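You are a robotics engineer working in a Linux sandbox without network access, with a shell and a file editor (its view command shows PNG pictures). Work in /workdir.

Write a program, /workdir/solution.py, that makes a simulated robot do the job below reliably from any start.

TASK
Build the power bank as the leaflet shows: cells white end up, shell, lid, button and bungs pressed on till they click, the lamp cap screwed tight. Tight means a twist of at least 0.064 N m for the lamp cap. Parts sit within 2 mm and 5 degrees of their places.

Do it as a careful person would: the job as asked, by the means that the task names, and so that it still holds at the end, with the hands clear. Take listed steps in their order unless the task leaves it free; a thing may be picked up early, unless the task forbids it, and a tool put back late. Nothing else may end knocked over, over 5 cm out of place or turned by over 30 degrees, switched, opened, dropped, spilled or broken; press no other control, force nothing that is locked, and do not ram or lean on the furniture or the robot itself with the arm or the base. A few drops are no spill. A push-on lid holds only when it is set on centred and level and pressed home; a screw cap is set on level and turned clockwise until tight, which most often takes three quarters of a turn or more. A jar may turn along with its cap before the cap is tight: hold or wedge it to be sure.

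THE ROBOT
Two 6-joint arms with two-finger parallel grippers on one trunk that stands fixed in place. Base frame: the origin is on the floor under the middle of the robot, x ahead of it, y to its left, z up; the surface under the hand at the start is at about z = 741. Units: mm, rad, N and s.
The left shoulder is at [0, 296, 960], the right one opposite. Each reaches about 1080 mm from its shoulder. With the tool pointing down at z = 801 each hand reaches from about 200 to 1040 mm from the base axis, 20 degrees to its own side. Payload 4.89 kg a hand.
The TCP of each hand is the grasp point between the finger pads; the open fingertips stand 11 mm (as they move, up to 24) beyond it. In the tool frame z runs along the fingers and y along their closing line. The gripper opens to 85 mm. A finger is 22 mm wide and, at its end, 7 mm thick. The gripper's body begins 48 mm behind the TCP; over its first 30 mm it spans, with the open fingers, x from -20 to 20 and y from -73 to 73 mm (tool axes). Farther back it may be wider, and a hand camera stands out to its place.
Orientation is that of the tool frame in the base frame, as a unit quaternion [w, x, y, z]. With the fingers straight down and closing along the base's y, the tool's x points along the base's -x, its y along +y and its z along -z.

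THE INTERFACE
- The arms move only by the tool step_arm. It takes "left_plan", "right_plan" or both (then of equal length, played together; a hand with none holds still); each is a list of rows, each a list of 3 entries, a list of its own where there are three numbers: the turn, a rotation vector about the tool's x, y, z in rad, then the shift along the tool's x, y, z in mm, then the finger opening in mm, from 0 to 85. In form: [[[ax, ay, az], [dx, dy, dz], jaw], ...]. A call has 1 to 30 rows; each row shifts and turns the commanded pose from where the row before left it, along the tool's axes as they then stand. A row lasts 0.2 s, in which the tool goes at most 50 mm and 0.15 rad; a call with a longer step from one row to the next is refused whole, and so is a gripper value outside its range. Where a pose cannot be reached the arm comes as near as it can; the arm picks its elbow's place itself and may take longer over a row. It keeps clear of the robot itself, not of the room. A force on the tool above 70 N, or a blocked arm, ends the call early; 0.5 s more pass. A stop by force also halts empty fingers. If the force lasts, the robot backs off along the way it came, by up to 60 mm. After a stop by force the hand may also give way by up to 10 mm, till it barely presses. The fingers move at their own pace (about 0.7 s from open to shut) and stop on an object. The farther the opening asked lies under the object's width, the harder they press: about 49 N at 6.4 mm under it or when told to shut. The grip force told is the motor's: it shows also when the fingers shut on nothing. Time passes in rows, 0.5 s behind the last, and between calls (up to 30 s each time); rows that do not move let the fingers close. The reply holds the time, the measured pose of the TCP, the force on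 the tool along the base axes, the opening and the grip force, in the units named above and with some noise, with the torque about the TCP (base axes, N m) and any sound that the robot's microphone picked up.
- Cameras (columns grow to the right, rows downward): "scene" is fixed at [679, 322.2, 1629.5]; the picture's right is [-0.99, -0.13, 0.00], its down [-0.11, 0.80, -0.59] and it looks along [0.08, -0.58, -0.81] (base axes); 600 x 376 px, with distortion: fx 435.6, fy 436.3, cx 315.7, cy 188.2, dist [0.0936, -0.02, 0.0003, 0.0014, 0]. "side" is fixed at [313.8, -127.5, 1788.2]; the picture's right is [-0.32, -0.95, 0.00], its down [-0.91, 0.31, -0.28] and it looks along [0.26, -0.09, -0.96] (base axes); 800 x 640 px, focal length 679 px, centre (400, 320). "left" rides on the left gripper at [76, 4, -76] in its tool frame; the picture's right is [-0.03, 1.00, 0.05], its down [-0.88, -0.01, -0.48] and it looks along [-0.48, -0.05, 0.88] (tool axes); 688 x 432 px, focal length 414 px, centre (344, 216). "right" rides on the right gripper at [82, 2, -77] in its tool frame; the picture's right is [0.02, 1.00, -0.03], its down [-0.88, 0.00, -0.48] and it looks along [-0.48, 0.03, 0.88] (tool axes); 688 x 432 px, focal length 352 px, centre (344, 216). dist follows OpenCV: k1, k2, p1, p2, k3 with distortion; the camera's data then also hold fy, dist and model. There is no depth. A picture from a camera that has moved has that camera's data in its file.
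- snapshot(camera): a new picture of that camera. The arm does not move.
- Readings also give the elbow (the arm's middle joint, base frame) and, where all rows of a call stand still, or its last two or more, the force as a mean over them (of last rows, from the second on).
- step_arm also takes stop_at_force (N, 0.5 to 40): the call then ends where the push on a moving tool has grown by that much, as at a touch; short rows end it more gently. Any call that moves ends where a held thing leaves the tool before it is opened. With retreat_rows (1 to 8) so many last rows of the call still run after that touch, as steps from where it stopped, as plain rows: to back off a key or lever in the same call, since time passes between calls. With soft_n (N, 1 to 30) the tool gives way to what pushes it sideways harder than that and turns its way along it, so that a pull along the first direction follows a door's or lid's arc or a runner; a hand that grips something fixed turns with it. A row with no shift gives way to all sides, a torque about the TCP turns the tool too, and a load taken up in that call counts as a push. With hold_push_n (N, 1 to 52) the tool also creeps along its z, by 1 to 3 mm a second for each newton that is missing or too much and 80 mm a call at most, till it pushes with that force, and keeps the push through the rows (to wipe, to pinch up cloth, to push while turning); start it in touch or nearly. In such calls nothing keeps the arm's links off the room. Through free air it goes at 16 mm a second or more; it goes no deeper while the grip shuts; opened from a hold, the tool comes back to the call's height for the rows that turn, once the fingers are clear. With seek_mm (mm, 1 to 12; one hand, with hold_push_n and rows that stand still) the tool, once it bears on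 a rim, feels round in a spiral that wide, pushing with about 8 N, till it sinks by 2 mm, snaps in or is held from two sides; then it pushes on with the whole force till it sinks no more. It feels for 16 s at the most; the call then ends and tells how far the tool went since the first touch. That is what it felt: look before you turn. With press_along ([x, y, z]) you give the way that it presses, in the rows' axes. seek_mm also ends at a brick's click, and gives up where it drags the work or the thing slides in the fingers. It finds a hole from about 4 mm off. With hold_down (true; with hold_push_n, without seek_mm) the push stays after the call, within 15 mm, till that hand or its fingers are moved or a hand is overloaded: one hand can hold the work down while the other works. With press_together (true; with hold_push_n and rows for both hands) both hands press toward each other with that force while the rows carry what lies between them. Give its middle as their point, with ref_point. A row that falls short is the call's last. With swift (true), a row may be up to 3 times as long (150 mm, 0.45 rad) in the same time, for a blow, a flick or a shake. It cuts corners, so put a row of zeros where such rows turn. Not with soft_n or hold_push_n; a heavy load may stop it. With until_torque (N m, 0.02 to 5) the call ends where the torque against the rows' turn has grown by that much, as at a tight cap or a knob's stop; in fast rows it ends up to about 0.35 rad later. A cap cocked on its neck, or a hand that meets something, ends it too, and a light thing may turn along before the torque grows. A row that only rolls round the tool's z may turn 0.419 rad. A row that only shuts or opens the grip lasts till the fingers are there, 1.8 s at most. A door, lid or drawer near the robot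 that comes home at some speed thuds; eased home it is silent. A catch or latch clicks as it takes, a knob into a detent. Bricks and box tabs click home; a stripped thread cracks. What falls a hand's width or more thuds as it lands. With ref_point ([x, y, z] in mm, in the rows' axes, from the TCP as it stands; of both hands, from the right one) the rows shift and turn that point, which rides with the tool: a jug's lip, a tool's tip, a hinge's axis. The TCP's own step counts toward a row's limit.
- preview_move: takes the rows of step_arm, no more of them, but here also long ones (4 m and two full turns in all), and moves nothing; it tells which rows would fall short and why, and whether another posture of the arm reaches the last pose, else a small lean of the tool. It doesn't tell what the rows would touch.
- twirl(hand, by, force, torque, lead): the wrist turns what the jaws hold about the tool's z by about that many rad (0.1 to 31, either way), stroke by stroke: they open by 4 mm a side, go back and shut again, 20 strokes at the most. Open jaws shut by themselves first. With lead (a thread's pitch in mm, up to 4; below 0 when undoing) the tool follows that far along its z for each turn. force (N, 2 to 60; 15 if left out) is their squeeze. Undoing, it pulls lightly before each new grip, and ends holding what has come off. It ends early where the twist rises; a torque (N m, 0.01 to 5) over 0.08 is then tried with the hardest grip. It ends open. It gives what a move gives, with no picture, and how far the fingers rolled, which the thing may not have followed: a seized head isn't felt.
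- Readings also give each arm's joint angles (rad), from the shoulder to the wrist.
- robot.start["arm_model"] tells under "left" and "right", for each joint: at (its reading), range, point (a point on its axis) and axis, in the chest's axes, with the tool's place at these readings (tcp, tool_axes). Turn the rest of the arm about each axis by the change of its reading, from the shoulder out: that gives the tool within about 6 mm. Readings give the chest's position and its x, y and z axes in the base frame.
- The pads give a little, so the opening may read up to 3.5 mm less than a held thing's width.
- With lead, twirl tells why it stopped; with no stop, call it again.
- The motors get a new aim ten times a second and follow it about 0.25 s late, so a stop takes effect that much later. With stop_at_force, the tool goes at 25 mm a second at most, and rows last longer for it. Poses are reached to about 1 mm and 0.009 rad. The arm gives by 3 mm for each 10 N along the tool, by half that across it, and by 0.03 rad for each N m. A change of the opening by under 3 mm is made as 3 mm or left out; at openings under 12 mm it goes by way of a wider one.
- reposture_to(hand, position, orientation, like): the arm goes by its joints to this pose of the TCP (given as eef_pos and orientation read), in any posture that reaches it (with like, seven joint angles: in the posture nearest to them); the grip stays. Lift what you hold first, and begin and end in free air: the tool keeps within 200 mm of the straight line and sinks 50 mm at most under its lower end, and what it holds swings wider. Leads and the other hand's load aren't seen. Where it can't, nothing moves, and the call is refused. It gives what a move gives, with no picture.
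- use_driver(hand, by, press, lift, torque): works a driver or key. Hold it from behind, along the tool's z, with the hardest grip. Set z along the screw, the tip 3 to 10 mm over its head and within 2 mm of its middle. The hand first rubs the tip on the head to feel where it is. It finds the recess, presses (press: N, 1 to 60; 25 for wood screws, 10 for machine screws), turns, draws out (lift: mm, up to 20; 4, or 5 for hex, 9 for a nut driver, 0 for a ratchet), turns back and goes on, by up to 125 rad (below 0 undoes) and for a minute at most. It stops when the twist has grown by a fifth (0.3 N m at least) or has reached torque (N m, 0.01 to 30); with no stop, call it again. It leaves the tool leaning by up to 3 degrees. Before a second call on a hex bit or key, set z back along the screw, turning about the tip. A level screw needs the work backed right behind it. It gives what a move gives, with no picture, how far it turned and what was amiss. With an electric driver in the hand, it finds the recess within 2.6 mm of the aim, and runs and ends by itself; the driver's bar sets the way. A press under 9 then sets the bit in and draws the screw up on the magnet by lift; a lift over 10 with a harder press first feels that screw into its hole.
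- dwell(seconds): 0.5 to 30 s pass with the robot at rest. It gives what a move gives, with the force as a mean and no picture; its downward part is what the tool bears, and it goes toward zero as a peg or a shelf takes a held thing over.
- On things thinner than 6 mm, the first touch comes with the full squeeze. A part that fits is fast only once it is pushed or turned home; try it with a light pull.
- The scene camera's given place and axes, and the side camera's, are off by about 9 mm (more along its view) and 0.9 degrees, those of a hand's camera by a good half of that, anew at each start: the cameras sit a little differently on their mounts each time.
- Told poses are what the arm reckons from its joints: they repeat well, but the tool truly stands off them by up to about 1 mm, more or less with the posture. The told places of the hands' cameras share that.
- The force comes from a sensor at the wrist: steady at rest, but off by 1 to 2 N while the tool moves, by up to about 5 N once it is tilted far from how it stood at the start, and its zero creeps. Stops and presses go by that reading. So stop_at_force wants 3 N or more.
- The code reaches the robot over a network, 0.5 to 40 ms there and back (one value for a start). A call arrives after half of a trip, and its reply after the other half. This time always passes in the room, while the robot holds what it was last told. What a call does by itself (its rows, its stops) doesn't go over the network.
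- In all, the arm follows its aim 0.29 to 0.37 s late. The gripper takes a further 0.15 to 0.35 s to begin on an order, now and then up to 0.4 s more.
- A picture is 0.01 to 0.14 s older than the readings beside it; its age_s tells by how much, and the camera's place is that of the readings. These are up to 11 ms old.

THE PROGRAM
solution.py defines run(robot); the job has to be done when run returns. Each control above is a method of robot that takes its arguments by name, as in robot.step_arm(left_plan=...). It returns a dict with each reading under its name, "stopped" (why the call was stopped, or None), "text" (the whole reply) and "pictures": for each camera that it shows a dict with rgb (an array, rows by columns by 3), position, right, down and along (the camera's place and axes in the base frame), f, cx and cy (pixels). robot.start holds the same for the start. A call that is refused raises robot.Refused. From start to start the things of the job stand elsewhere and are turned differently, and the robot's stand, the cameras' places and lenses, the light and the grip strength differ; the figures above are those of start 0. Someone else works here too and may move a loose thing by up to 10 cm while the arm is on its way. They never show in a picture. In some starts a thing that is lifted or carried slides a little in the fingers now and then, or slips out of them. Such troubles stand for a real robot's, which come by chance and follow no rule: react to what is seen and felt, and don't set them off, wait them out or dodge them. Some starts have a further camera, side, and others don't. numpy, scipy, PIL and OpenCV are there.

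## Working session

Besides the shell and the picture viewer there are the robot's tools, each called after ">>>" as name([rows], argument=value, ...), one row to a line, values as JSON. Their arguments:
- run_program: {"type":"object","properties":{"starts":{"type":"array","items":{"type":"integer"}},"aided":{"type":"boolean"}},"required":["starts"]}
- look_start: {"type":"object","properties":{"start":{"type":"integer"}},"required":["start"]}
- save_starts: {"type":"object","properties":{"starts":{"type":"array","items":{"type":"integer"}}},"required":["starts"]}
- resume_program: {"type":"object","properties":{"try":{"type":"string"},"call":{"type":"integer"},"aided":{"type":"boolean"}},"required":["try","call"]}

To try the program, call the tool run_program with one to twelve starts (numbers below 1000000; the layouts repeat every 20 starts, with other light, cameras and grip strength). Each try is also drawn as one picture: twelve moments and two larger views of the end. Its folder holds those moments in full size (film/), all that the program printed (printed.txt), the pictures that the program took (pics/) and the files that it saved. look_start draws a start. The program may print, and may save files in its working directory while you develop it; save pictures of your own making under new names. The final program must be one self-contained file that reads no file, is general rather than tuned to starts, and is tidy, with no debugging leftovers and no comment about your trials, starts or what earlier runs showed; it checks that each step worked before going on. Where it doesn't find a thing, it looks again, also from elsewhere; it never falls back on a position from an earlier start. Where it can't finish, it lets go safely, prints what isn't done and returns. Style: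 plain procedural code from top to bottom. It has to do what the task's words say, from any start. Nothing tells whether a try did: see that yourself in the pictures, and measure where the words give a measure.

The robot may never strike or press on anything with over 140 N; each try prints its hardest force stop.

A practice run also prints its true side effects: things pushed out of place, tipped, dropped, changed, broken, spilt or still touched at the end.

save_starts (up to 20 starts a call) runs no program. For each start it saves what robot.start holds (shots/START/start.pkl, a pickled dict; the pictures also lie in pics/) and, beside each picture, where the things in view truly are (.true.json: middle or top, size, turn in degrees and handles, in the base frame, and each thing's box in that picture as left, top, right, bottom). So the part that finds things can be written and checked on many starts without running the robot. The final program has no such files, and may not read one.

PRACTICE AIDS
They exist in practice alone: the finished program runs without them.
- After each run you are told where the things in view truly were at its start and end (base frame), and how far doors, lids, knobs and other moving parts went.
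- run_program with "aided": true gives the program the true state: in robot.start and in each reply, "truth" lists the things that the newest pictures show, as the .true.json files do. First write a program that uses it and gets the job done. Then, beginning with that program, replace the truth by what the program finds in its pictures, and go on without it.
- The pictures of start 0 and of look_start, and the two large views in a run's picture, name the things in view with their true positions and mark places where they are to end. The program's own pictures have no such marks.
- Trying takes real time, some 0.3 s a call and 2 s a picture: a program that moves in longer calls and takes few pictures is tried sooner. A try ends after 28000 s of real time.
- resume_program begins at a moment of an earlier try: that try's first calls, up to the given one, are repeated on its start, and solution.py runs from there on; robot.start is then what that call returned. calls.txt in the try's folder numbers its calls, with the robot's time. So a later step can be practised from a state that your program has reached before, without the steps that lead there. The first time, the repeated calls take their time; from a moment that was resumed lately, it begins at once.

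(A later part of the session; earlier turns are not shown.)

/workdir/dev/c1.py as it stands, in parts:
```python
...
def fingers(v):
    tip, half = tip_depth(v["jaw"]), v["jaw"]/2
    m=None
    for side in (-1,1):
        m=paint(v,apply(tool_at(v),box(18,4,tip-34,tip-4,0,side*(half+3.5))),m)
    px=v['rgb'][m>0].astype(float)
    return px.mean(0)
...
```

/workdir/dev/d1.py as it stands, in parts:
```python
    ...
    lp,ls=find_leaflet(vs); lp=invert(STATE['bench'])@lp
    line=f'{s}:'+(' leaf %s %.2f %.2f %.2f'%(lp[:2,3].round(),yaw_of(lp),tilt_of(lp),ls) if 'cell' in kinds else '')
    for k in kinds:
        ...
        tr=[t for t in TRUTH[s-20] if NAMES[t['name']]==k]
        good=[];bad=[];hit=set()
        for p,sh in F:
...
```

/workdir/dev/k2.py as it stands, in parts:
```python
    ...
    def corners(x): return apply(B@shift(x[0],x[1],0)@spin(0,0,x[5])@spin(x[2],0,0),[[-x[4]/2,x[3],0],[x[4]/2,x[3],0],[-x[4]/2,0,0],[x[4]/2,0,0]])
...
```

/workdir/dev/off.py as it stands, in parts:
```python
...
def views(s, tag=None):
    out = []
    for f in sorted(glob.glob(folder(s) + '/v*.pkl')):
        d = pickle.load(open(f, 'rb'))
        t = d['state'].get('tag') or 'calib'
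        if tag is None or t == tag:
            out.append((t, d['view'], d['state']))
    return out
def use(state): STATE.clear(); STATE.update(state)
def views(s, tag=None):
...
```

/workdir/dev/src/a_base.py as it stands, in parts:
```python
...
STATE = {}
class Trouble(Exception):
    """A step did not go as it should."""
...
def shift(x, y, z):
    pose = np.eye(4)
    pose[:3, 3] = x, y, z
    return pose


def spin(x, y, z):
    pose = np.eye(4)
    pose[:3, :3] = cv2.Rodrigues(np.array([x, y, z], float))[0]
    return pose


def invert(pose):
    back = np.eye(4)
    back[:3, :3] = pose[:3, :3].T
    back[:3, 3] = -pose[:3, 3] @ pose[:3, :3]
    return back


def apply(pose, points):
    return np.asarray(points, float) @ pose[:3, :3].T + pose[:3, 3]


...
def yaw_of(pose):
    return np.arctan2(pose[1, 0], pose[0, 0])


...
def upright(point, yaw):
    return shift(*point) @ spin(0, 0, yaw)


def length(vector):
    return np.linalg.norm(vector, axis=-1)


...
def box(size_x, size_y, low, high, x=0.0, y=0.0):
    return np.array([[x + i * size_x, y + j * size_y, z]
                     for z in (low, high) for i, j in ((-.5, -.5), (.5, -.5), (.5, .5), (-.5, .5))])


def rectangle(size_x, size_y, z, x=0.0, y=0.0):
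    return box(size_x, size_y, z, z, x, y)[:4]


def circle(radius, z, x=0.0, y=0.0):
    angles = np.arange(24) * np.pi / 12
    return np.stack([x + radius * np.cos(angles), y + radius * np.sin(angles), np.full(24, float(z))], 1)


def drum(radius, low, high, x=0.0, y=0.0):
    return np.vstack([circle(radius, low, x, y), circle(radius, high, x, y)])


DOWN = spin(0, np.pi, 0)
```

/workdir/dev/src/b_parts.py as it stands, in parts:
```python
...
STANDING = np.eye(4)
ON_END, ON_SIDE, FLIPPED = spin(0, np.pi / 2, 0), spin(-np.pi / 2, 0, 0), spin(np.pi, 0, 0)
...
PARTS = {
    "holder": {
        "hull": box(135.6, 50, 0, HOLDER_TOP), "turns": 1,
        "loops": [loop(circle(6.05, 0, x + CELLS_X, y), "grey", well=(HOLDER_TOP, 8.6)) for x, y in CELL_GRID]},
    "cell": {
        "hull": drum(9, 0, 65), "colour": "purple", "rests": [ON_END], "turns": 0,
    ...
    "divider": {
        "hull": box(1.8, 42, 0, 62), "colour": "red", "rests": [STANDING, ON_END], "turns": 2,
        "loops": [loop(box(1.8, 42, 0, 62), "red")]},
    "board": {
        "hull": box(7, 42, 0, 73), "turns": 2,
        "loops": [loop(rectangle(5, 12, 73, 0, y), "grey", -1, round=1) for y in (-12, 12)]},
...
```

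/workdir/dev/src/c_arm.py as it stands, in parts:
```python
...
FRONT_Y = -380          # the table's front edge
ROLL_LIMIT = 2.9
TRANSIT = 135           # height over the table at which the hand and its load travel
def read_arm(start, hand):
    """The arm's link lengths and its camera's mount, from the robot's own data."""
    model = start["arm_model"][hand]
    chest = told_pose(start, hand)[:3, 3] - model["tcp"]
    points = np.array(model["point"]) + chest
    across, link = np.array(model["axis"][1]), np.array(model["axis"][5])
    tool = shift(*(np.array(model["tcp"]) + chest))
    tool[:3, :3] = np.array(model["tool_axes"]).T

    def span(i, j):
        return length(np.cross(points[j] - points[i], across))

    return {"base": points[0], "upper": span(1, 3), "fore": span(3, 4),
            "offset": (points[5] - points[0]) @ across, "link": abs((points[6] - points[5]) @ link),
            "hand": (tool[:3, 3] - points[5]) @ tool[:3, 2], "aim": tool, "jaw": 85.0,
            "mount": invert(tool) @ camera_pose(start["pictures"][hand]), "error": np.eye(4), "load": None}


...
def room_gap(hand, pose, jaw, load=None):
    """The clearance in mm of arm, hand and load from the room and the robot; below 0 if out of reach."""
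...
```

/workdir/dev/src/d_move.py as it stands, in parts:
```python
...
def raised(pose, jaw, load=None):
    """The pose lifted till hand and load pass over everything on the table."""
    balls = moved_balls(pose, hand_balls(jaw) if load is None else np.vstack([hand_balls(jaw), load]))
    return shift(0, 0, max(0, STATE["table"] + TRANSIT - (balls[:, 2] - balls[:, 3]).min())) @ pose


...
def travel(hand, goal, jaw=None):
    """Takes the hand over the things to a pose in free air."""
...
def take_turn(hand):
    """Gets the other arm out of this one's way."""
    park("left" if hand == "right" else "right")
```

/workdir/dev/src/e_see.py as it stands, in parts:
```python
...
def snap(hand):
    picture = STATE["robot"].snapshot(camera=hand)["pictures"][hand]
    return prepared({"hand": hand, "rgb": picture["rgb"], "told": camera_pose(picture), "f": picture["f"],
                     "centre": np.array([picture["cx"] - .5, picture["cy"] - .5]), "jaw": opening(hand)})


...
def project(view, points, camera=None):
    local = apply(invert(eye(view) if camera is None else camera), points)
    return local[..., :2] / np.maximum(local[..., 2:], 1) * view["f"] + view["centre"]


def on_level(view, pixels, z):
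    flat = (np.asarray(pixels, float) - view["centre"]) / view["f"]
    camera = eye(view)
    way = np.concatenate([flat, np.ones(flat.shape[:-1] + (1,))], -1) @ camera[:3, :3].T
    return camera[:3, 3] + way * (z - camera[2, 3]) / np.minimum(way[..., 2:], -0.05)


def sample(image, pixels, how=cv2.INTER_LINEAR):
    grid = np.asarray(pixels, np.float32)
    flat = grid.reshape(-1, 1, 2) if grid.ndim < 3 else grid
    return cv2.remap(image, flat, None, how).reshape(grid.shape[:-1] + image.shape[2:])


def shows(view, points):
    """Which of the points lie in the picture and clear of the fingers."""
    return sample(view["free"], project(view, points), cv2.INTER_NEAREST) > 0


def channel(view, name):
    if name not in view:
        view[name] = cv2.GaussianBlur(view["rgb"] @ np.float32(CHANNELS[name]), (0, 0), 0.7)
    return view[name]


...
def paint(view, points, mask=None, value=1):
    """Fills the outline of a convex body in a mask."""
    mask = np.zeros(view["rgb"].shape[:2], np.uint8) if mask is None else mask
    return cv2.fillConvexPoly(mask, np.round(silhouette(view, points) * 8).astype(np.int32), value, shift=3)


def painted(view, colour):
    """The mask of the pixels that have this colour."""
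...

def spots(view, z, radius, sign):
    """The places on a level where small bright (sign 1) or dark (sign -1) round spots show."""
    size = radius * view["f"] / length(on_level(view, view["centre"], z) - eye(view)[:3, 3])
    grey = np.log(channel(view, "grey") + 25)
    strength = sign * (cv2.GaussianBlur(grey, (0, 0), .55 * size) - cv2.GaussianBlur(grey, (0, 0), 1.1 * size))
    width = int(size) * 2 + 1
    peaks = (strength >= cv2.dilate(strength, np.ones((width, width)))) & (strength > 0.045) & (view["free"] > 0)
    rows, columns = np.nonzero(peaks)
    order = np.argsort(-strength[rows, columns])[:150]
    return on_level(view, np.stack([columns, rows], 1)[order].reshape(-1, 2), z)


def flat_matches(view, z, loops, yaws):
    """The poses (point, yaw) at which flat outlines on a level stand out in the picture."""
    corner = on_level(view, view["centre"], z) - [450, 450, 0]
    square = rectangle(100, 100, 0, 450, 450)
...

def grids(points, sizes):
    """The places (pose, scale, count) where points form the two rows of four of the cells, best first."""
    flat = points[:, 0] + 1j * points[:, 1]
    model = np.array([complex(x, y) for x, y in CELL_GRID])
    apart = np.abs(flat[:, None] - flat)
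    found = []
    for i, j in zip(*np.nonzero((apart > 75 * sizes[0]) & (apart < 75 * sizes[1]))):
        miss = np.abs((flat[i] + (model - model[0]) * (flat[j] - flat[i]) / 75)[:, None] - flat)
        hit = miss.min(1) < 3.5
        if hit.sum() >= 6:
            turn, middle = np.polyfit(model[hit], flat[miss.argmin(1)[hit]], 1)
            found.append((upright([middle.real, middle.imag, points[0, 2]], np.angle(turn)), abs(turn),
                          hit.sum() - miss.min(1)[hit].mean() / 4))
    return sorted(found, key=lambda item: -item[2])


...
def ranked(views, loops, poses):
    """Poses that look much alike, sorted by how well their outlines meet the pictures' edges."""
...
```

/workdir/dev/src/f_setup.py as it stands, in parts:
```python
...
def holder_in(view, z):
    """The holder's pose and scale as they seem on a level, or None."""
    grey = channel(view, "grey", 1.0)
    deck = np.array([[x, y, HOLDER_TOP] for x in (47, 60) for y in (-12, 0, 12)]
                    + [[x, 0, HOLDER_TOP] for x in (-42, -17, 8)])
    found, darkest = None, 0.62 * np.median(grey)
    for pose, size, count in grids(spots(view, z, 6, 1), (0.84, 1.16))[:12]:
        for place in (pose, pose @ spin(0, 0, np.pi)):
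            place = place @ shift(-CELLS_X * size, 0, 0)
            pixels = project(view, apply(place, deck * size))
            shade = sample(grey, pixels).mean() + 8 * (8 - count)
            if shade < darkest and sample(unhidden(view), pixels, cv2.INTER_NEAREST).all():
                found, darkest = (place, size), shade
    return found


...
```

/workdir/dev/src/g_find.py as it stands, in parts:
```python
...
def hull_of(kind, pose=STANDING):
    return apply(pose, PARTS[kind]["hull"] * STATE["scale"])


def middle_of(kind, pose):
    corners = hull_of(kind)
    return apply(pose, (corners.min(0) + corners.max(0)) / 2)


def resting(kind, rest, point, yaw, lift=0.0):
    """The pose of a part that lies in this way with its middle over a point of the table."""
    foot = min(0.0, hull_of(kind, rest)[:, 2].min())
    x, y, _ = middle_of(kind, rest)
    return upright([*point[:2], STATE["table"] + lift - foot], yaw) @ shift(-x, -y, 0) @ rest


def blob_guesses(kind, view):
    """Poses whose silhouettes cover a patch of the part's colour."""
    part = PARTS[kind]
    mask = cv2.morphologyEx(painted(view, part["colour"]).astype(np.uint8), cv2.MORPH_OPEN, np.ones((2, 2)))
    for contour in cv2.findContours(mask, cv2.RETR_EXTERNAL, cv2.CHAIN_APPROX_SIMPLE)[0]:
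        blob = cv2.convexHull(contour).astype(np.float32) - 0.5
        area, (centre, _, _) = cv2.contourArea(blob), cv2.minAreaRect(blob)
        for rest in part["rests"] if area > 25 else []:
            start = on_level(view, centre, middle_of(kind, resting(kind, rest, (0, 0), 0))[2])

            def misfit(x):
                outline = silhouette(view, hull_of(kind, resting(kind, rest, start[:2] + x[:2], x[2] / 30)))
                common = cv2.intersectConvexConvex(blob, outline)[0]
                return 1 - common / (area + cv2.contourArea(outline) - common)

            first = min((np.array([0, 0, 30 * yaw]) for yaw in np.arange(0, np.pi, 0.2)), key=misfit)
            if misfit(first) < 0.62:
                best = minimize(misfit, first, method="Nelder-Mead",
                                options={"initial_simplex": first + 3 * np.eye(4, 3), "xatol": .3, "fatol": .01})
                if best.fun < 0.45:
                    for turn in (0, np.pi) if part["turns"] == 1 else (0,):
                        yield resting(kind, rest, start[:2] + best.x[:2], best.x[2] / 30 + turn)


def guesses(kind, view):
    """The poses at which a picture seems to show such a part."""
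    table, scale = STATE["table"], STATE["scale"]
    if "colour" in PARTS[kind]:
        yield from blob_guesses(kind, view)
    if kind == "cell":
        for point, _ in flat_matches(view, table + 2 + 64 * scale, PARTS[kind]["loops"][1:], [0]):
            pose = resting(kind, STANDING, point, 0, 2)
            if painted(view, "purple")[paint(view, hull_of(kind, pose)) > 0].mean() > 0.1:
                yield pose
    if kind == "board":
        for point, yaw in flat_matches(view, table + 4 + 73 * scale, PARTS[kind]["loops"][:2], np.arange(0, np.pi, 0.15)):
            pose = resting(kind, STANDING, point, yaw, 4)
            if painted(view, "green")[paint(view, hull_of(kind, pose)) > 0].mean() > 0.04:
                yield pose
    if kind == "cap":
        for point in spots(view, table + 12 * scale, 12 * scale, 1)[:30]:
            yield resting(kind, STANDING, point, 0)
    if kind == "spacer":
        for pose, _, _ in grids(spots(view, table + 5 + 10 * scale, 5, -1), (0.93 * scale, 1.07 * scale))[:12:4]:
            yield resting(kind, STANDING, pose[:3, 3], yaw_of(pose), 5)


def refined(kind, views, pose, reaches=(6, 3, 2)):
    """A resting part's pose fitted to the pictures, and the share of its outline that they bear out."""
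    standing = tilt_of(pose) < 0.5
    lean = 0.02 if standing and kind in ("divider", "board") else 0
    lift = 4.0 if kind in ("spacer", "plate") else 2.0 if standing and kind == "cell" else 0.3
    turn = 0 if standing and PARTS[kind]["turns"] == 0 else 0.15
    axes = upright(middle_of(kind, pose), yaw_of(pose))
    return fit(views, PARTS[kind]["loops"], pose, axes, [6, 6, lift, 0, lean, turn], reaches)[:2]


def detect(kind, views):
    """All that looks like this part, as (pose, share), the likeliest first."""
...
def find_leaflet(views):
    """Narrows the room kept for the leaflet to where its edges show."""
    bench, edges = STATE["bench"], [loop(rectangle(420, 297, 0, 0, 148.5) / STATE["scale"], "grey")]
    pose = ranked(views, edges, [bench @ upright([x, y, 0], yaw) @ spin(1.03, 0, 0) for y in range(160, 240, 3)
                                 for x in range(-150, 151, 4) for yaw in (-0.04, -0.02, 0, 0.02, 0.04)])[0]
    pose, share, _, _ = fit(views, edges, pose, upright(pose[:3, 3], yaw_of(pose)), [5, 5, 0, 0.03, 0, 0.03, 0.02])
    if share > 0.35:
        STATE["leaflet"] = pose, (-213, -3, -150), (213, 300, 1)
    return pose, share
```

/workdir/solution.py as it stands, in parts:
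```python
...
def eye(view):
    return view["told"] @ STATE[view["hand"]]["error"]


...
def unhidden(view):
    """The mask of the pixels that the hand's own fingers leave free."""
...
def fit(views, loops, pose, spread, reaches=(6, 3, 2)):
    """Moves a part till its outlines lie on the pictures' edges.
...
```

```bash
cd /workdir/dev; python3 - <<'EOF'
s=open('src/e_see.py').read()
a=s.index('def spots('); b=s.index('def grids(')
s=s[:a]+'''def spots(view, z, radius, sign):
    """The places on a level where bright (sign 1) or dark (sign -1) round spots show, the clearest first."""
    corner = on_level(view, view["centre"], z) - [450, 450, 0]
    square = rectangle(100, 100, 0, 450, 450)
    warp = cv2.getPerspectiveTransform(np.float32(project(view, corner + square)), np.float32(square[:, :2]))
    image = cv2.warpPerspective(np.log(channel(view, "grey") + 25), warp, (900, 900), borderMode=cv2.BORDER_REPLICATE)
    disc = np.float32(np.clip(radius + 0.5 - np.hypot(*np.mgrid[-24:25, -24:25]), 0, 1))
    kernel = disc - cv2.GaussianBlur(disc, (0, 0), 2.2)
    strength = cv2.filter2D(image, -1, sign * kernel / kernel[kernel > 0].sum())
    strength *= cv2.warpPerspective(view["free"], warp, (900, 900))
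    rows, columns = np.nonzero((strength >= cv2.dilate(strength, np.ones((15, 15)))) & (strength > 0.06))
    return corner + np.stack([columns, rows, 0 * rows], 1)[np.argsort(-strength[rows, columns])[:120]]


'''+s[b:]
open('src/e_see.py','w').write(s)
s=open('src/g_find.py').read()
a=s.index('    if kind == "cell":'); b=s.index('    if kind == "cap":')
s=s[:a]+'''    if kind == "cell":
        for point in spots(view, table + 2 + 64 * scale, 7 * scale, 1):
            pose = resting(kind, STANDING, point, 0, 2)
            if painted(view, "purple")[paint(view, hull_of(kind, pose)) > 0].mean() > 0.1:
                yield pose
    if kind == "board":
        for divider in (thing["pose"] for thing in STATE["things"] if thing["kind"] == "divider" and not thing["fitted"]):
            for side in (-1, 1):
                yield ranked([view], PARTS[kind]["loops"], [
                    resting(kind, STANDING, apply(divider, [side * x * scale, y, 0]), yaw_of(divider) + yaw, 4)
                    for x in range(34, 52) for y in range(-6, 7) for yaw in (-0.1, 0, 0.1)])[0]
'''+s[b:]
s=s.replace('spots(view, table + 12 * scale, 12 * scale, 1)[:30]','spots(view, table + 11 * scale, 13.5 * scale, 1)[:40]').replace('10 * scale, 5, -1)','10 * scale, 5.4 * scale, -1)')
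s=s.replace('''    return upright([*point[:2], STATE["table"] + lift - foot]''','''    return upright([*point[:2], STATE["table"] + lift - foot]''')
s=s.replace('''            start = on_level''','''            start = on_level''')
open('src/g_find.py','w').write(s)
s=open('src/b_parts.py').read()
s=s.replace('"hull": box(7, 42, 0, 73), "turns": 2,','"hull": box(7, 42, 0, 73), "colour": "green", "rests": [ON_END], "turns": 1,')
s=s.replace('"colour": "red", "rests": [STANDING, ON_END], "turns": 2,','"colour": "red", "rests": [STANDING, ON_END], "turns": 2,')
open('src/b_parts.py','w').write(s)
s=open('src/f_setup.py').read()
s=s.replace('channel(view, "grey", 1.0)','channel(view, "grey")').replace('sample(unhidden(view), pixels, cv2.INTER_NEAREST).all()','shows(view, apply(place, deck * size)).all()')
open('src/f_setup.py','w').write(s)
s=open('d1.py').read()
s=s.replace("    lp,ls=","    STATE['things']=[]\n    lp,ls=").replace("        good=[];","        STATE['things']+=[dict(kind=k,pose=p,fitted=False) for p,sh in F[:1]]\n        good=[];").replace("if 'cell' in kinds","if 'lid' in kinds")
open('d1.py','w').write(s)
EOF
python3 d1.py cell,divider,board,spacer,cap
cat > d4.py <<'EOF'
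exec(open('off.py').read())
for s in range(20,40):
    V=views(s); H=V[-1][2]['right']['holder']; out=''
    for t,v,st in V:
        if t!='calib': continue
        use(st); STATE.setdefault('things',[])
        f=holder_in(v,H[2,3]); out+=v['hand'][0]+('-' if f is None else '%d'%min(length(f[0][:2,3]-H[:2,3]),99))+' '
    print(s,out)
EOF
python3 d4.py
```

```text
20: |cel 0.90/1.4 x0.49(-365,52) |div 0.79/1.7 |boa 1.00/1.1 |spa 1.00/0.9 |cap 0.98/0.7
21: |cel 0.80/2.3 x0.53(-325,-183) |div 0.78/4.1 |boa 1.00/0.8 |spa 1.00/1.2 |cap 0.96/0.1
22: |cel 0.55/1.8 |div 0.73/0.9 |boa 0.81/1.9 |spa 1.00/1.0 |cap 0.85/1.3 x0.46(-140,372) x0.41(-164,-23)
23: |cel 0.83/1.6 |div 0.62/1.6 |boa 0.90/1.1 |spa 0.99/0.6 |cap 0.98/0.8 x0.41(81,-2)
24: |cel 0.75/1.5 |div 0.72/1.6 |boa 1.00/1.1 |spa 1.00/1.0 |cap 0.96/0.3 x0.43(87,-1)
25: |cel 0.82/1.6 |div 0.68/1.5 |boa 0.90/1.2 |spa 1.00/1.6 |cap 0.91/0.5
26: |cel 0.81/1.1 |div 0.82/3.0 x0.66(-45,137) x0.66(-17,128) |boa 1.00/1.0 |spa 1.00/0.2 |cap 0.97/0.5
27: |cel 0.81/1.4 x0.46(-369,16) |div 0.78/2.5 x0.65(9,120) |boa 1.00/0.6 |spa 1.00/0.8 |cap 1.00/0.3
28: |cel 0.62/1.5 |div 0.67/1.8 x0.45(-317,65) |boa 0.63/1.4 |spa 0.72/1.6 x0.56(-37,84) |cap 0.99/1.5
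29: |cel 0.78/1.7 |div 0.72/1.5 |boa 0.91/1.0 |spa 0.94/1.1 |cap 0.92/0.7 x0.50(-582,42)
30: |cel 0.85/1.1 |div 0.74/1.7 |boa 1.00/0.9 |spa 1.00/0.4 |cap 1.00/0.5
31: |cel 0.62/2.7 |div 0.76/3.5 |boa 0.92/1.8 |spa 0.85/2.2 |cap 1.00/2.1
32: |cel 0.84/1.0 |div 0.77/0.7 |boa 1.00/1.1 |spa 1.00/0.8 |cap 0.99/0.5
33: |cel 0.79/1.3 |div 0.86/0.4 |boa 0.89/2.0 |spa 1.00/1.7 |cap 0.92/0.4
34: |cel 0.66/2.4 |div 1.00/3.7 |boa 1.00/1.5 |spa 0.92/2.2 |cap 1.00/1.5
35: |cel 0.78/0.9 |div 0.66/1.1 |boa 0.90/1.4 x0.53(-219,109) |spa 0.95/0.6 |cap 0.99/1.5 x0.43(-301,76)
36: |cel 0.81/0.7 |div 0.71/0.9 |boa 0.95/0.6 |spa 1.00/0.9 |cap 0.98/0.1
37: |cel 0.83/1.2 |div 0.76/0.2 x0.51(-532,-3) |boa 0.92/1.3 |spa 0.97/0.6 |cap 0.96/0.6
38: |cel 0.75/2.6 |div 0.84/4.8 |boa 1.00/2.1 |spa 1.00/1.7 |cap 0.93/0.2
39: |cel 0.83/1.0 |div 0.77/0.8 |boa 0.97/1.5 |spa 1.00/1.0 |cap 0.99/0.1
{'cell': 1.4, 'divider': 0.3, 'board': 0.4, 'spacer': 0.4, 'cap': 2.2}
20 r9 r6 r7 r9 r6 r7 r7 l2 l3 l11 l- l2 l24 
21 r1 r1 r1 r0 r2 r1 r1 l6 l6 l18 l- l26 l28 
22 r7 r5 r4 r10 r3 r5 r5 l6 l6 l10 l3 l4 l4 
23 r1 r2 r1 r1 r1 r1 r2 l2 l1 l21 l6 l3 l6 
24 r4 r2 r2 r3 r2 r2 r1 l7 l6 l9 l5 l6 l6 
25 r4 r0 r0 r3 r3 r1 r1 l4 l4 l4 l5 l4 l4 
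26 r2 r4 r3 r3 r3 r4 r4 l- l7 l- l- l23 l23 
27 r8 r7 r7 r8 r8 r8 r8 l20 l5 l6 l- l5 l13 
28 r6 r5 r5 r6 r5 r5 r5 l5 l4 l6 l18 l2 l0 
29 r13 r9 r8 r10 r7 r8 r7 l4 l4 l2 l4 l4 l4 
30 r5 r3 r3 r4 r3 r3 r4 l9 l7 l32 l4 l5 l7 
31 r8 r6 r6 r10 r5 r7 r6 l3 l2 l7 l15 l3 l2 
32 r4 r4 r4 r6 r3 r4 r4 l7 l7 l7 l6 l7 l7 
33 r8 r7 r8 r8 r23 r8 r7 l5 l4 l5 l4 l4 l4 
34 r5 r3 r4 r6 r6 r5 r4 l6 l5 l4 l5 l5 l6 
35 r4 r3 r2 r4 r3 r2 r3 l4 l4 l6 l1 l2 l2 
36 r5 r4 r4 r5 r4 r4 r4 l6 l5 l9 l2 l4 l4 
37 r6 r6 r6 r8 r5 r8 r7 l4 l3 l6 l3 l4 l4 
38 r4 r2 r3 r5 r2 r4 r3 l3 l15 l- l33 l4 l28 
39 r1 r2 r3 r4 r20 r4 r2 l2 l4 l5 l- l- l6 
```

```bash
cd /workdir/dev; cat > src/b_parts.py <<'EOF'
# ---------------------------------------------------------------- the parts

def loop(points, colour, sign=1, **more):
    """A convex outline; sign tells whether its inside is higher (1) or lower (-1) in that channel."""
    return {"points": points, "channel": colour, "sign": sign, **more}


def solid(size_x, size_y, low, high, x=0.0, y=0.0, radius=0.0):
    """An upright block with rounded corners."""
    return x, y, (low + high) / 2, size_x / 2, size_y / 2, (high - low) / 2, radius


def post(radius, low, high, x=0.0, y=0.0):
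    return solid(2 * radius, 2 * radius, low, high, x, y, radius)


def hold(width, low, high, x=0.0, y=0.0, yaws=(0.0,), tilts=(0, -.2, .25, .5, .75), asides=(0.0,), spare=12.0, cost=0.0):
    """A place for the pads, which reach down to low on faces that end at high."""
    return [{"width": width, "low": low, "high": high, "point": (x, y), "yaw": yaw, "tilt": tilt, "aside": aside,
             "spare": spare, "cost": cost + 8 * abs(tilt) + 0.1 * abs(aside)}
            for yaw in yaws for tilt in tilts for aside in asides]


CELL_GRID = [(x, y) for x in (-37.5, -12.5, 12.5, 37.5) for y in (-13, 13)]
CELLS_X = -17.25        # the middle of the cells on the holder, whose origin is level with its sockets' floors
HOLDER_TOP = 12.1
STANDING = np.eye(4)
ON_END, ON_SIDE = spin(0, np.pi / 2, 0), spin(-np.pi / 2, 0, 0)
BOTH_WAYS, ALL_ROUND = (0, np.pi), np.arange(24) * np.pi / 12

# count: how many the power bank takes; hull: the body as it shows; solids: the room it takes up;
# colour: its paint; rests: the ways of lying in which that finds it; turns: the turns that leave
# it the same; loops: the outlines that show on it; holds: where to take it as it stands or lies.
PARTS = {
    "holder": {
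        "count": 1, "hull": box(135.6, 50, 0, HOLDER_TOP), "turns": (0,),
        "solids": [solid(135.6, 50, 0, HOLDER_TOP), solid(156, 74, -12, 4), solid(200, 22, -12, -2)],
        "loops": [loop(circle(6.05, 0, x + CELLS_X, y), "grey", well=(HOLDER_TOP, 8.6)) for x, y in CELL_GRID]},
    "shell": {
        "count": 1, "hull": box(141, 55, 0, 80), "colour": "teal", "rests": [STANDING, ON_SIDE], "turns": (0,),
        "solids": [solid(141, 2, 0, 80, 0, y) for y in (-26.5, 26.5)] + [solid(2, 55, 0, 80, x) for x in (-69.5, 69.5)],
        "loops": [loop(box(141, 55, 0, 80), "teal")],
        "holds": hold(55, 60, 80, yaws=BOTH_WAYS)},
    "lid": {
        "count": 1, "hull": box(141, 55.5, 6, 11.5), "colour": "black", "rests": [STANDING], "turns": (0,),
        "solids": [solid(141, 55.5, 0, 11.5), post(8.5, 11, 17, -42.2), post(2.5, 11, 17, 5)],
        "loops": [loop(box(141, 55.5, 6, 11.5), "grey", -1, round=4), loop(circle(8.45, 17, -42.2), "grey")],
        "holds": hold(55.5, 6, 11.5, -2, yaws=BOTH_WAYS)},
    "spacer": {
        "count": 1, "hull": box(99.2, 49.3, 0, 10), "turns": BOTH_WAYS,
        "solids": [solid(99.2, 49.3, 0, 10), post(2, 10, 16, -25), post(2, 10, 16, 25)],
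        "loops": [loop(circle(5.45, 10, x, y), "grey", -1) for x, y in CELL_GRID],
        "holds": hold(49.3, 2.5, 10)},
    "plate": {
        "count": 1, "hull": box(91.3, 39.7, 0, 1.7), "colour": "orange", "rests": [STANDING], "turns": BOTH_WAYS,
        "solids": [solid(91.3, 39.7, 0, 1.7), solid(21.6, 13.7, 0, 10)],
        "loops": [loop(box(91.3, 39.7, 0, 1.7), "warm", round=4), loop(box(21.6, 13.7, 2, 9.9), "lemon", round=2)],
        "holds": hold(13.7, 3.8, 10)},
    "cell": {
        "count": 8, "hull": drum(9, 0, 65), "colour": "purple", "rests": [ON_END], "turns": ALL_ROUND,
        "solids": [post(9, 0, 65)],
        "loops": [loop(drum(9, 0.5, 64), "purple"), loop(circle(7.15, 64), "grey")],
        "holds": hold(18, 46, 64, asides=(0, -5.5, 5.5), spare=9)},
    "divider": {
        "count": 1, "hull": box(1.8, 42, 0, 62), "colour": "red", "rests": [STANDING, ON_END], "turns": BOTH_WAYS,
        "solids": [solid(1.8, 42, 0, 62)],
        "loops": [loop(box(1.8, 42, 0, 62), "red")],
        "holds": hold(42, 42, 62, asides=(0, -4, 4))},
    "board": {
        "count": 1, "hull": box(7, 42, 0, 73), "colour": "green", "rests": [ON_END], "turns": (0,),
        "solids": [solid(7, 42, 0, 73)],
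        "loops": [loop(rectangle(5, 12, 73, 0, y), "grey", -1, round=1) for y in (-12, 12)],
        "holds": hold(42, 44, 64, yaws=BOTH_WAYS)},
    "cap": {
        "count": 1, "hull": drum(14, 0, 11), "turns": ALL_ROUND,
        "solids": [post(14, 0, 15)],
        "loops": [loop(circle(13.9, 11), "grey")],
        "holds": hold(27.5, 2.5, 11)},
    "button": {
        "count": 1, "hull": drum(7.15, 0, 9.6), "colour": "orange", "rests": [STANDING], "turns": ALL_ROUND,
        "solids": [post(7.15, 0, 9.6)],
        "loops": [loop(drum(7.15, 0, 9.6), "warm")],
        "holds": hold(14.3, 2.5, 9.6)},
    "bung": {
        "count": 2, "hull": box(12, 18, 4, 12), "colour": "yellow", "rests": [STANDING], "turns": BOTH_WAYS,
        "solids": [solid(12, 18, 0, 12)],
        "loops": [loop(box(12, 18, 4, 12), "warm", round=2)],
        "holds": hold(12, 5.5, 12, yaws=(np.pi / 2,))},
}


EOF
python3 - <<'EOF'
s=open('src/g_find.py').read()
s=s.replace('for turn in (0, np.pi) if part["turns"] == 1 else (0,):','for turn in BOTH_WAYS if kind == "lid" else (0,):')
s=s.replace('turn = 0 if standing and PARTS[kind]["turns"] == 0 else 0.15','turn = 0 if standing and PARTS[kind]["turns"] is ALL_ROUND else 0.15')
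s=s.replace('''        for divider in (thing["pose"] for thing in STATE["things"] if thing["kind"] == "divider" and not thing["fitted"]):
            for side in (-1, 1):
                yield ranked([view], PARTS[kind]["loops"], [
                    resting(kind, STANDING, apply(divider, [side * x * scale, y, 0]), yaw_of(divider) + yaw, 4)
''','''        for divider in (thing["pose"] for thing in loose("divider")):
            for side in (-1, 1):
                facing = yaw_of(divider) + (np.pi if side < 0 else 0)
                yield ranked([view], PARTS[kind]["loops"], [
                    resting(kind, STANDING, apply(divider, [side * x * scale, y, 0]), facing + yaw, 4)
''')
s=s.replace('''def blob_guesses(''','''def loose(kind):
    return [thing for thing in STATE["things"] if thing["kind"] == kind and not thing["fitted"]]


def fitted(kind):
    return [thing for thing in STATE["things"] if thing["kind"] == kind and thing["fitted"]]


def forget(thing):
    STATE["things"] = [other for other in STATE["things"] if other is not thing]


def things_gap(balls, things):
    """The least distance from the balls to these things."""
    least = 99.0
    for thing in things:
        local = apply(invert(thing["pose"]), balls[:, :3])
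        if (length(local) - balls[:, 3]).min() < 125 + least:
            solids = np.array(PARTS[thing["kind"]]["solids"])[:, None] * STATE["scale"]
            outside = np.abs(local - solids[..., :3]) - solids[..., 3:6]
            beside = outside[..., :2] + solids[..., 6:]
            beside = length(np.maximum(beside, 0)) + np.minimum(beside.max(-1), 0) - solids[..., 6]
            both = np.stack([beside, outside[..., 2]], -1)
            least = min(least, (length(np.maximum(both, 0)) + np.minimum(both.max(-1), 0) - balls[:, 3]).min())
    return least


def blob_guesses(''')
s=s.replace('''        STATE["leaflet"] = pose, (-213, -3, -150), (213, 300, 1)
    return pose, share
''','''        STATE["leaflet"] = pose, (-213, -3, -150), (213, 300, 1)
''')
s+='''def take_stock(kind, views, things):
    """Puts what the pictures show of this kind in the place of the given loose things."""
    for thing in things:
        forget(thing)
    for pose, share in detect(kind, views):
        middle = np.array([[*middle_of(kind, pose)[:2], STATE["table"] + z, 0] for z in (3, 8, 12, 30)])
        wanted = PARTS[kind]["count"] - len(fitted(kind)) - len(loose(kind))
        if things_gap(middle, STATE["things"]) > 1.5 and (wanted > 0 or wanted > -2 and share > 0.7):
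            STATE["things"].append({"kind": kind, "pose": pose, "share": share, "fitted": False})


def survey(hand, places, turn=0.0):
    """Looks the table over and lists the loose parts anew."""
    take_turn(hand)
    bench = STATE["bench"]
    views = [look_at(hand, apply(bench, [x, y, 0]), yaw_of(bench) + np.pi / 2 + turn, 0.25, 440) for x, y in places]
    views = [view for view in views if view]
    find_leaflet(views)
    STATE["things"] = [thing for thing in STATE["things"] if thing["fitted"]]
    for kind in PARTS:
        if len(fitted(kind)) < PARTS[kind]["count"]:
            take_stock(kind, views, [])


'''
open('src/g_find.py','w').write(s)
EOF
cat > src/f_setup.py <<'EOF'
# ---------------------------------------------------------------- getting to know the bench

def heading_to(hand, point):
    out = point - STATE[hand]["base"]
    return np.arctan2(out[1], out[0])


def look_at(hand, target, yaw, tilt, distance, aside=0.0):
    """A picture of the target from that far and as near that side as reach and room allow, or None."""
    arm = STATE[hand]
    options = [(turn, lean) for turn in np.arange(-5, 6) * 0.25 for lean in np.arange(9) * 0.12]
    for turn, lean in sorted(options, key=lambda option: np.hypot(0.4 * option[0], option[1])):
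        pose = spin(0, 0, yaw + turn) @ spin(0, tilt - lean, 0) @ DOWN
        pose[:3, 3] = target - apply(pose @ arm["mount"] @ arm["error"], [aside, -0.08 * distance, distance])
        pose = raised(pose, 85.0)
        if room_gap(hand, pose, 85.0) > 12:
            travel(hand, pose, 85)
            return snap(hand)
    return None


def holder_in(view, z):
    """The holder's pose and scale as they seem on a level, or None."""
    grey = channel(view, "grey")
    deck = np.array([[x, y, HOLDER_TOP] for x in (47, 60) for y in (-12, 0, 12)]
                    + [[x, 0, HOLDER_TOP] for x in (-42, -17, 8)])
    found = []
    for pose, size, count in grids(spots(view, z, 6, 1), (0.84, 1.16))[:12]:
        for place in (pose, pose @ spin(0, 0, np.pi)):
            place = place @ shift(-CELLS_X * size, 0, 0)
            points = apply(place, deck * size)
            shade = sample(grey, project(view, points)).mean() / np.median(grey)
            if shade < 0.6 and shows(view, points).all():
                found.append((shade - 0.15 * count, place, size))
    return min(found, key=lambda item: item[0])[1:] if found else None


def set_bench(holder):
    """Takes the table's height and the bench's direction from the holder in its jig."""
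    STATE["table"] = holder[2, 3] - 2.3 - 10 * STATE["scale"]
    STATE["bench"] = upright([*holder[:2, 3], STATE["table"]], yaw_of(holder) + (np.pi if holder[1, 0] > 0 else 0))
    STATE["leaflet"] = STATE["bench"] @ shift(0, 175, 0) @ spin(1.12, 0, 0), (-320, 0, -150), (320, 330, 0)
    STATE["things"] = [{"kind": "holder", "pose": holder, "fitted": True}]


def calibrate(hand, thing):
    """Finds the error of the hand's camera from pictures of a thing from several sides.

    Returns the thing's pose as this arm reckons it and the kit's scale.
    """
    take_turn(hand)
    arm, kind, pose = STATE[hand], thing["kind"], thing["pose"]
    marks = np.array([[x + CELLS_X, y, 0] for x, y in CELL_GRID]) if kind == "holder" else middle_of(kind, STANDING)[None]
    middle = apply(pose, marks.mean(0))
    views, pixels = [], []
    for yaw, tilt, distance, aside in ((1.45, 0.5, 225, 0), (1.2, 0.0, 225, 0), (0, 0.1, 330, -110), (0, 0.1, 230, 70),
                                       (-1.2, 0.0, 225, 0), (-1.45, 0.5, 225, 0)):
        view = look_at(hand, middle, heading_to(hand, middle) + yaw, tilt, distance, aside)
        if view and kind == "holder":
            found = holder_in(view, pose[2, 3])
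            seen = [apply(found[0], marks * found[1])] if found else []
        else:
            seen = [apply(other, marks) for other, _ in (detect(kind, [view]) if view else [])]
        seen = [points for points in seen if length(points.mean(0) - middle) < 19]
        if seen:
            views.append(view)
            pixels.append(project(view, seen[0]))
    if len(views) < 4:
        raise Trouble(f"the {hand} camera saw the {kind} too seldom")
    growth = 0.1 if kind == "holder" else 0.0
    spread = np.array([20, 20, 20, 0.1, growth, 5, 5, 5, 0.01, 0.01, 0.01])

    def unpack(x):
        x = x * spread
        return (upright(middle + x[:3], x[3]) @ shift(*-middle) @ pose, STATE["scale"] + x[4],
                arm["error"] @ shift(*x[5:8]) @ spin(*x[8:]))

    def misses(x):
        place, size, error = unpack(x)
        points = apply(place, marks * (size if growth else 1))
        return np.concatenate([(project(view, points, view["told"] @ error) - seen).ravel()
                               for view, seen in zip(views, pixels)] + [2 * x])

    scale = STATE["scale"]
    pose, STATE["scale"], arm["error"] = unpack(least_squares(misses, np.zeros(11), loss="soft_l1").x)
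    pose, share, size, off = fit(views, PARTS[kind]["loops"], pose, upright(middle, 0),
                                 [5, 5, 5, 0, 0, 0.05, growth / 2, 5, 5, 5, 0.02, 0.02, 0.02], (5, 3, 2, 1.5))
    arm["error"], STATE["scale"] = arm["error"] @ off, scale
    if share < 0.6:
        raise Trouble(f"the {hand} camera's pictures of the {kind} do not agree")
    arm["calibrated"] = True
    return pose, size


def find_holder():
    """Finds the holder, and with it the kit's scale, the bench and the right camera's error."""
    for x, y, yaw in ((740, -170, 0), (660, -280, 0), (760, -20, 0.3), (560, -150, 0), (850, -250, 0)):
        view = look_at("right", np.array([x, y, STATE["table"]]), yaw, 0.2, 470)
        found = view and holder_in(view, STATE["table"] + 12)
        if found:
            set_bench(found[0])
            try:
                pose, STATE["scale"] = calibrate("right", STATE["things"][0])
                return set_bench(pose)
            except Trouble as trouble:
                print(trouble)
    raise Trouble("the cell holder was not found")


EOF
sed -i 's/"error": np.eye(4), "load": None}/"error": np.eye(4), "load": None,\n            "calibrated": False}/; s/^ROLL_LIMIT = 2.9/ROLL_LIMIT = 2.97/' src/c_arm.py
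```

```text
(no output)
```

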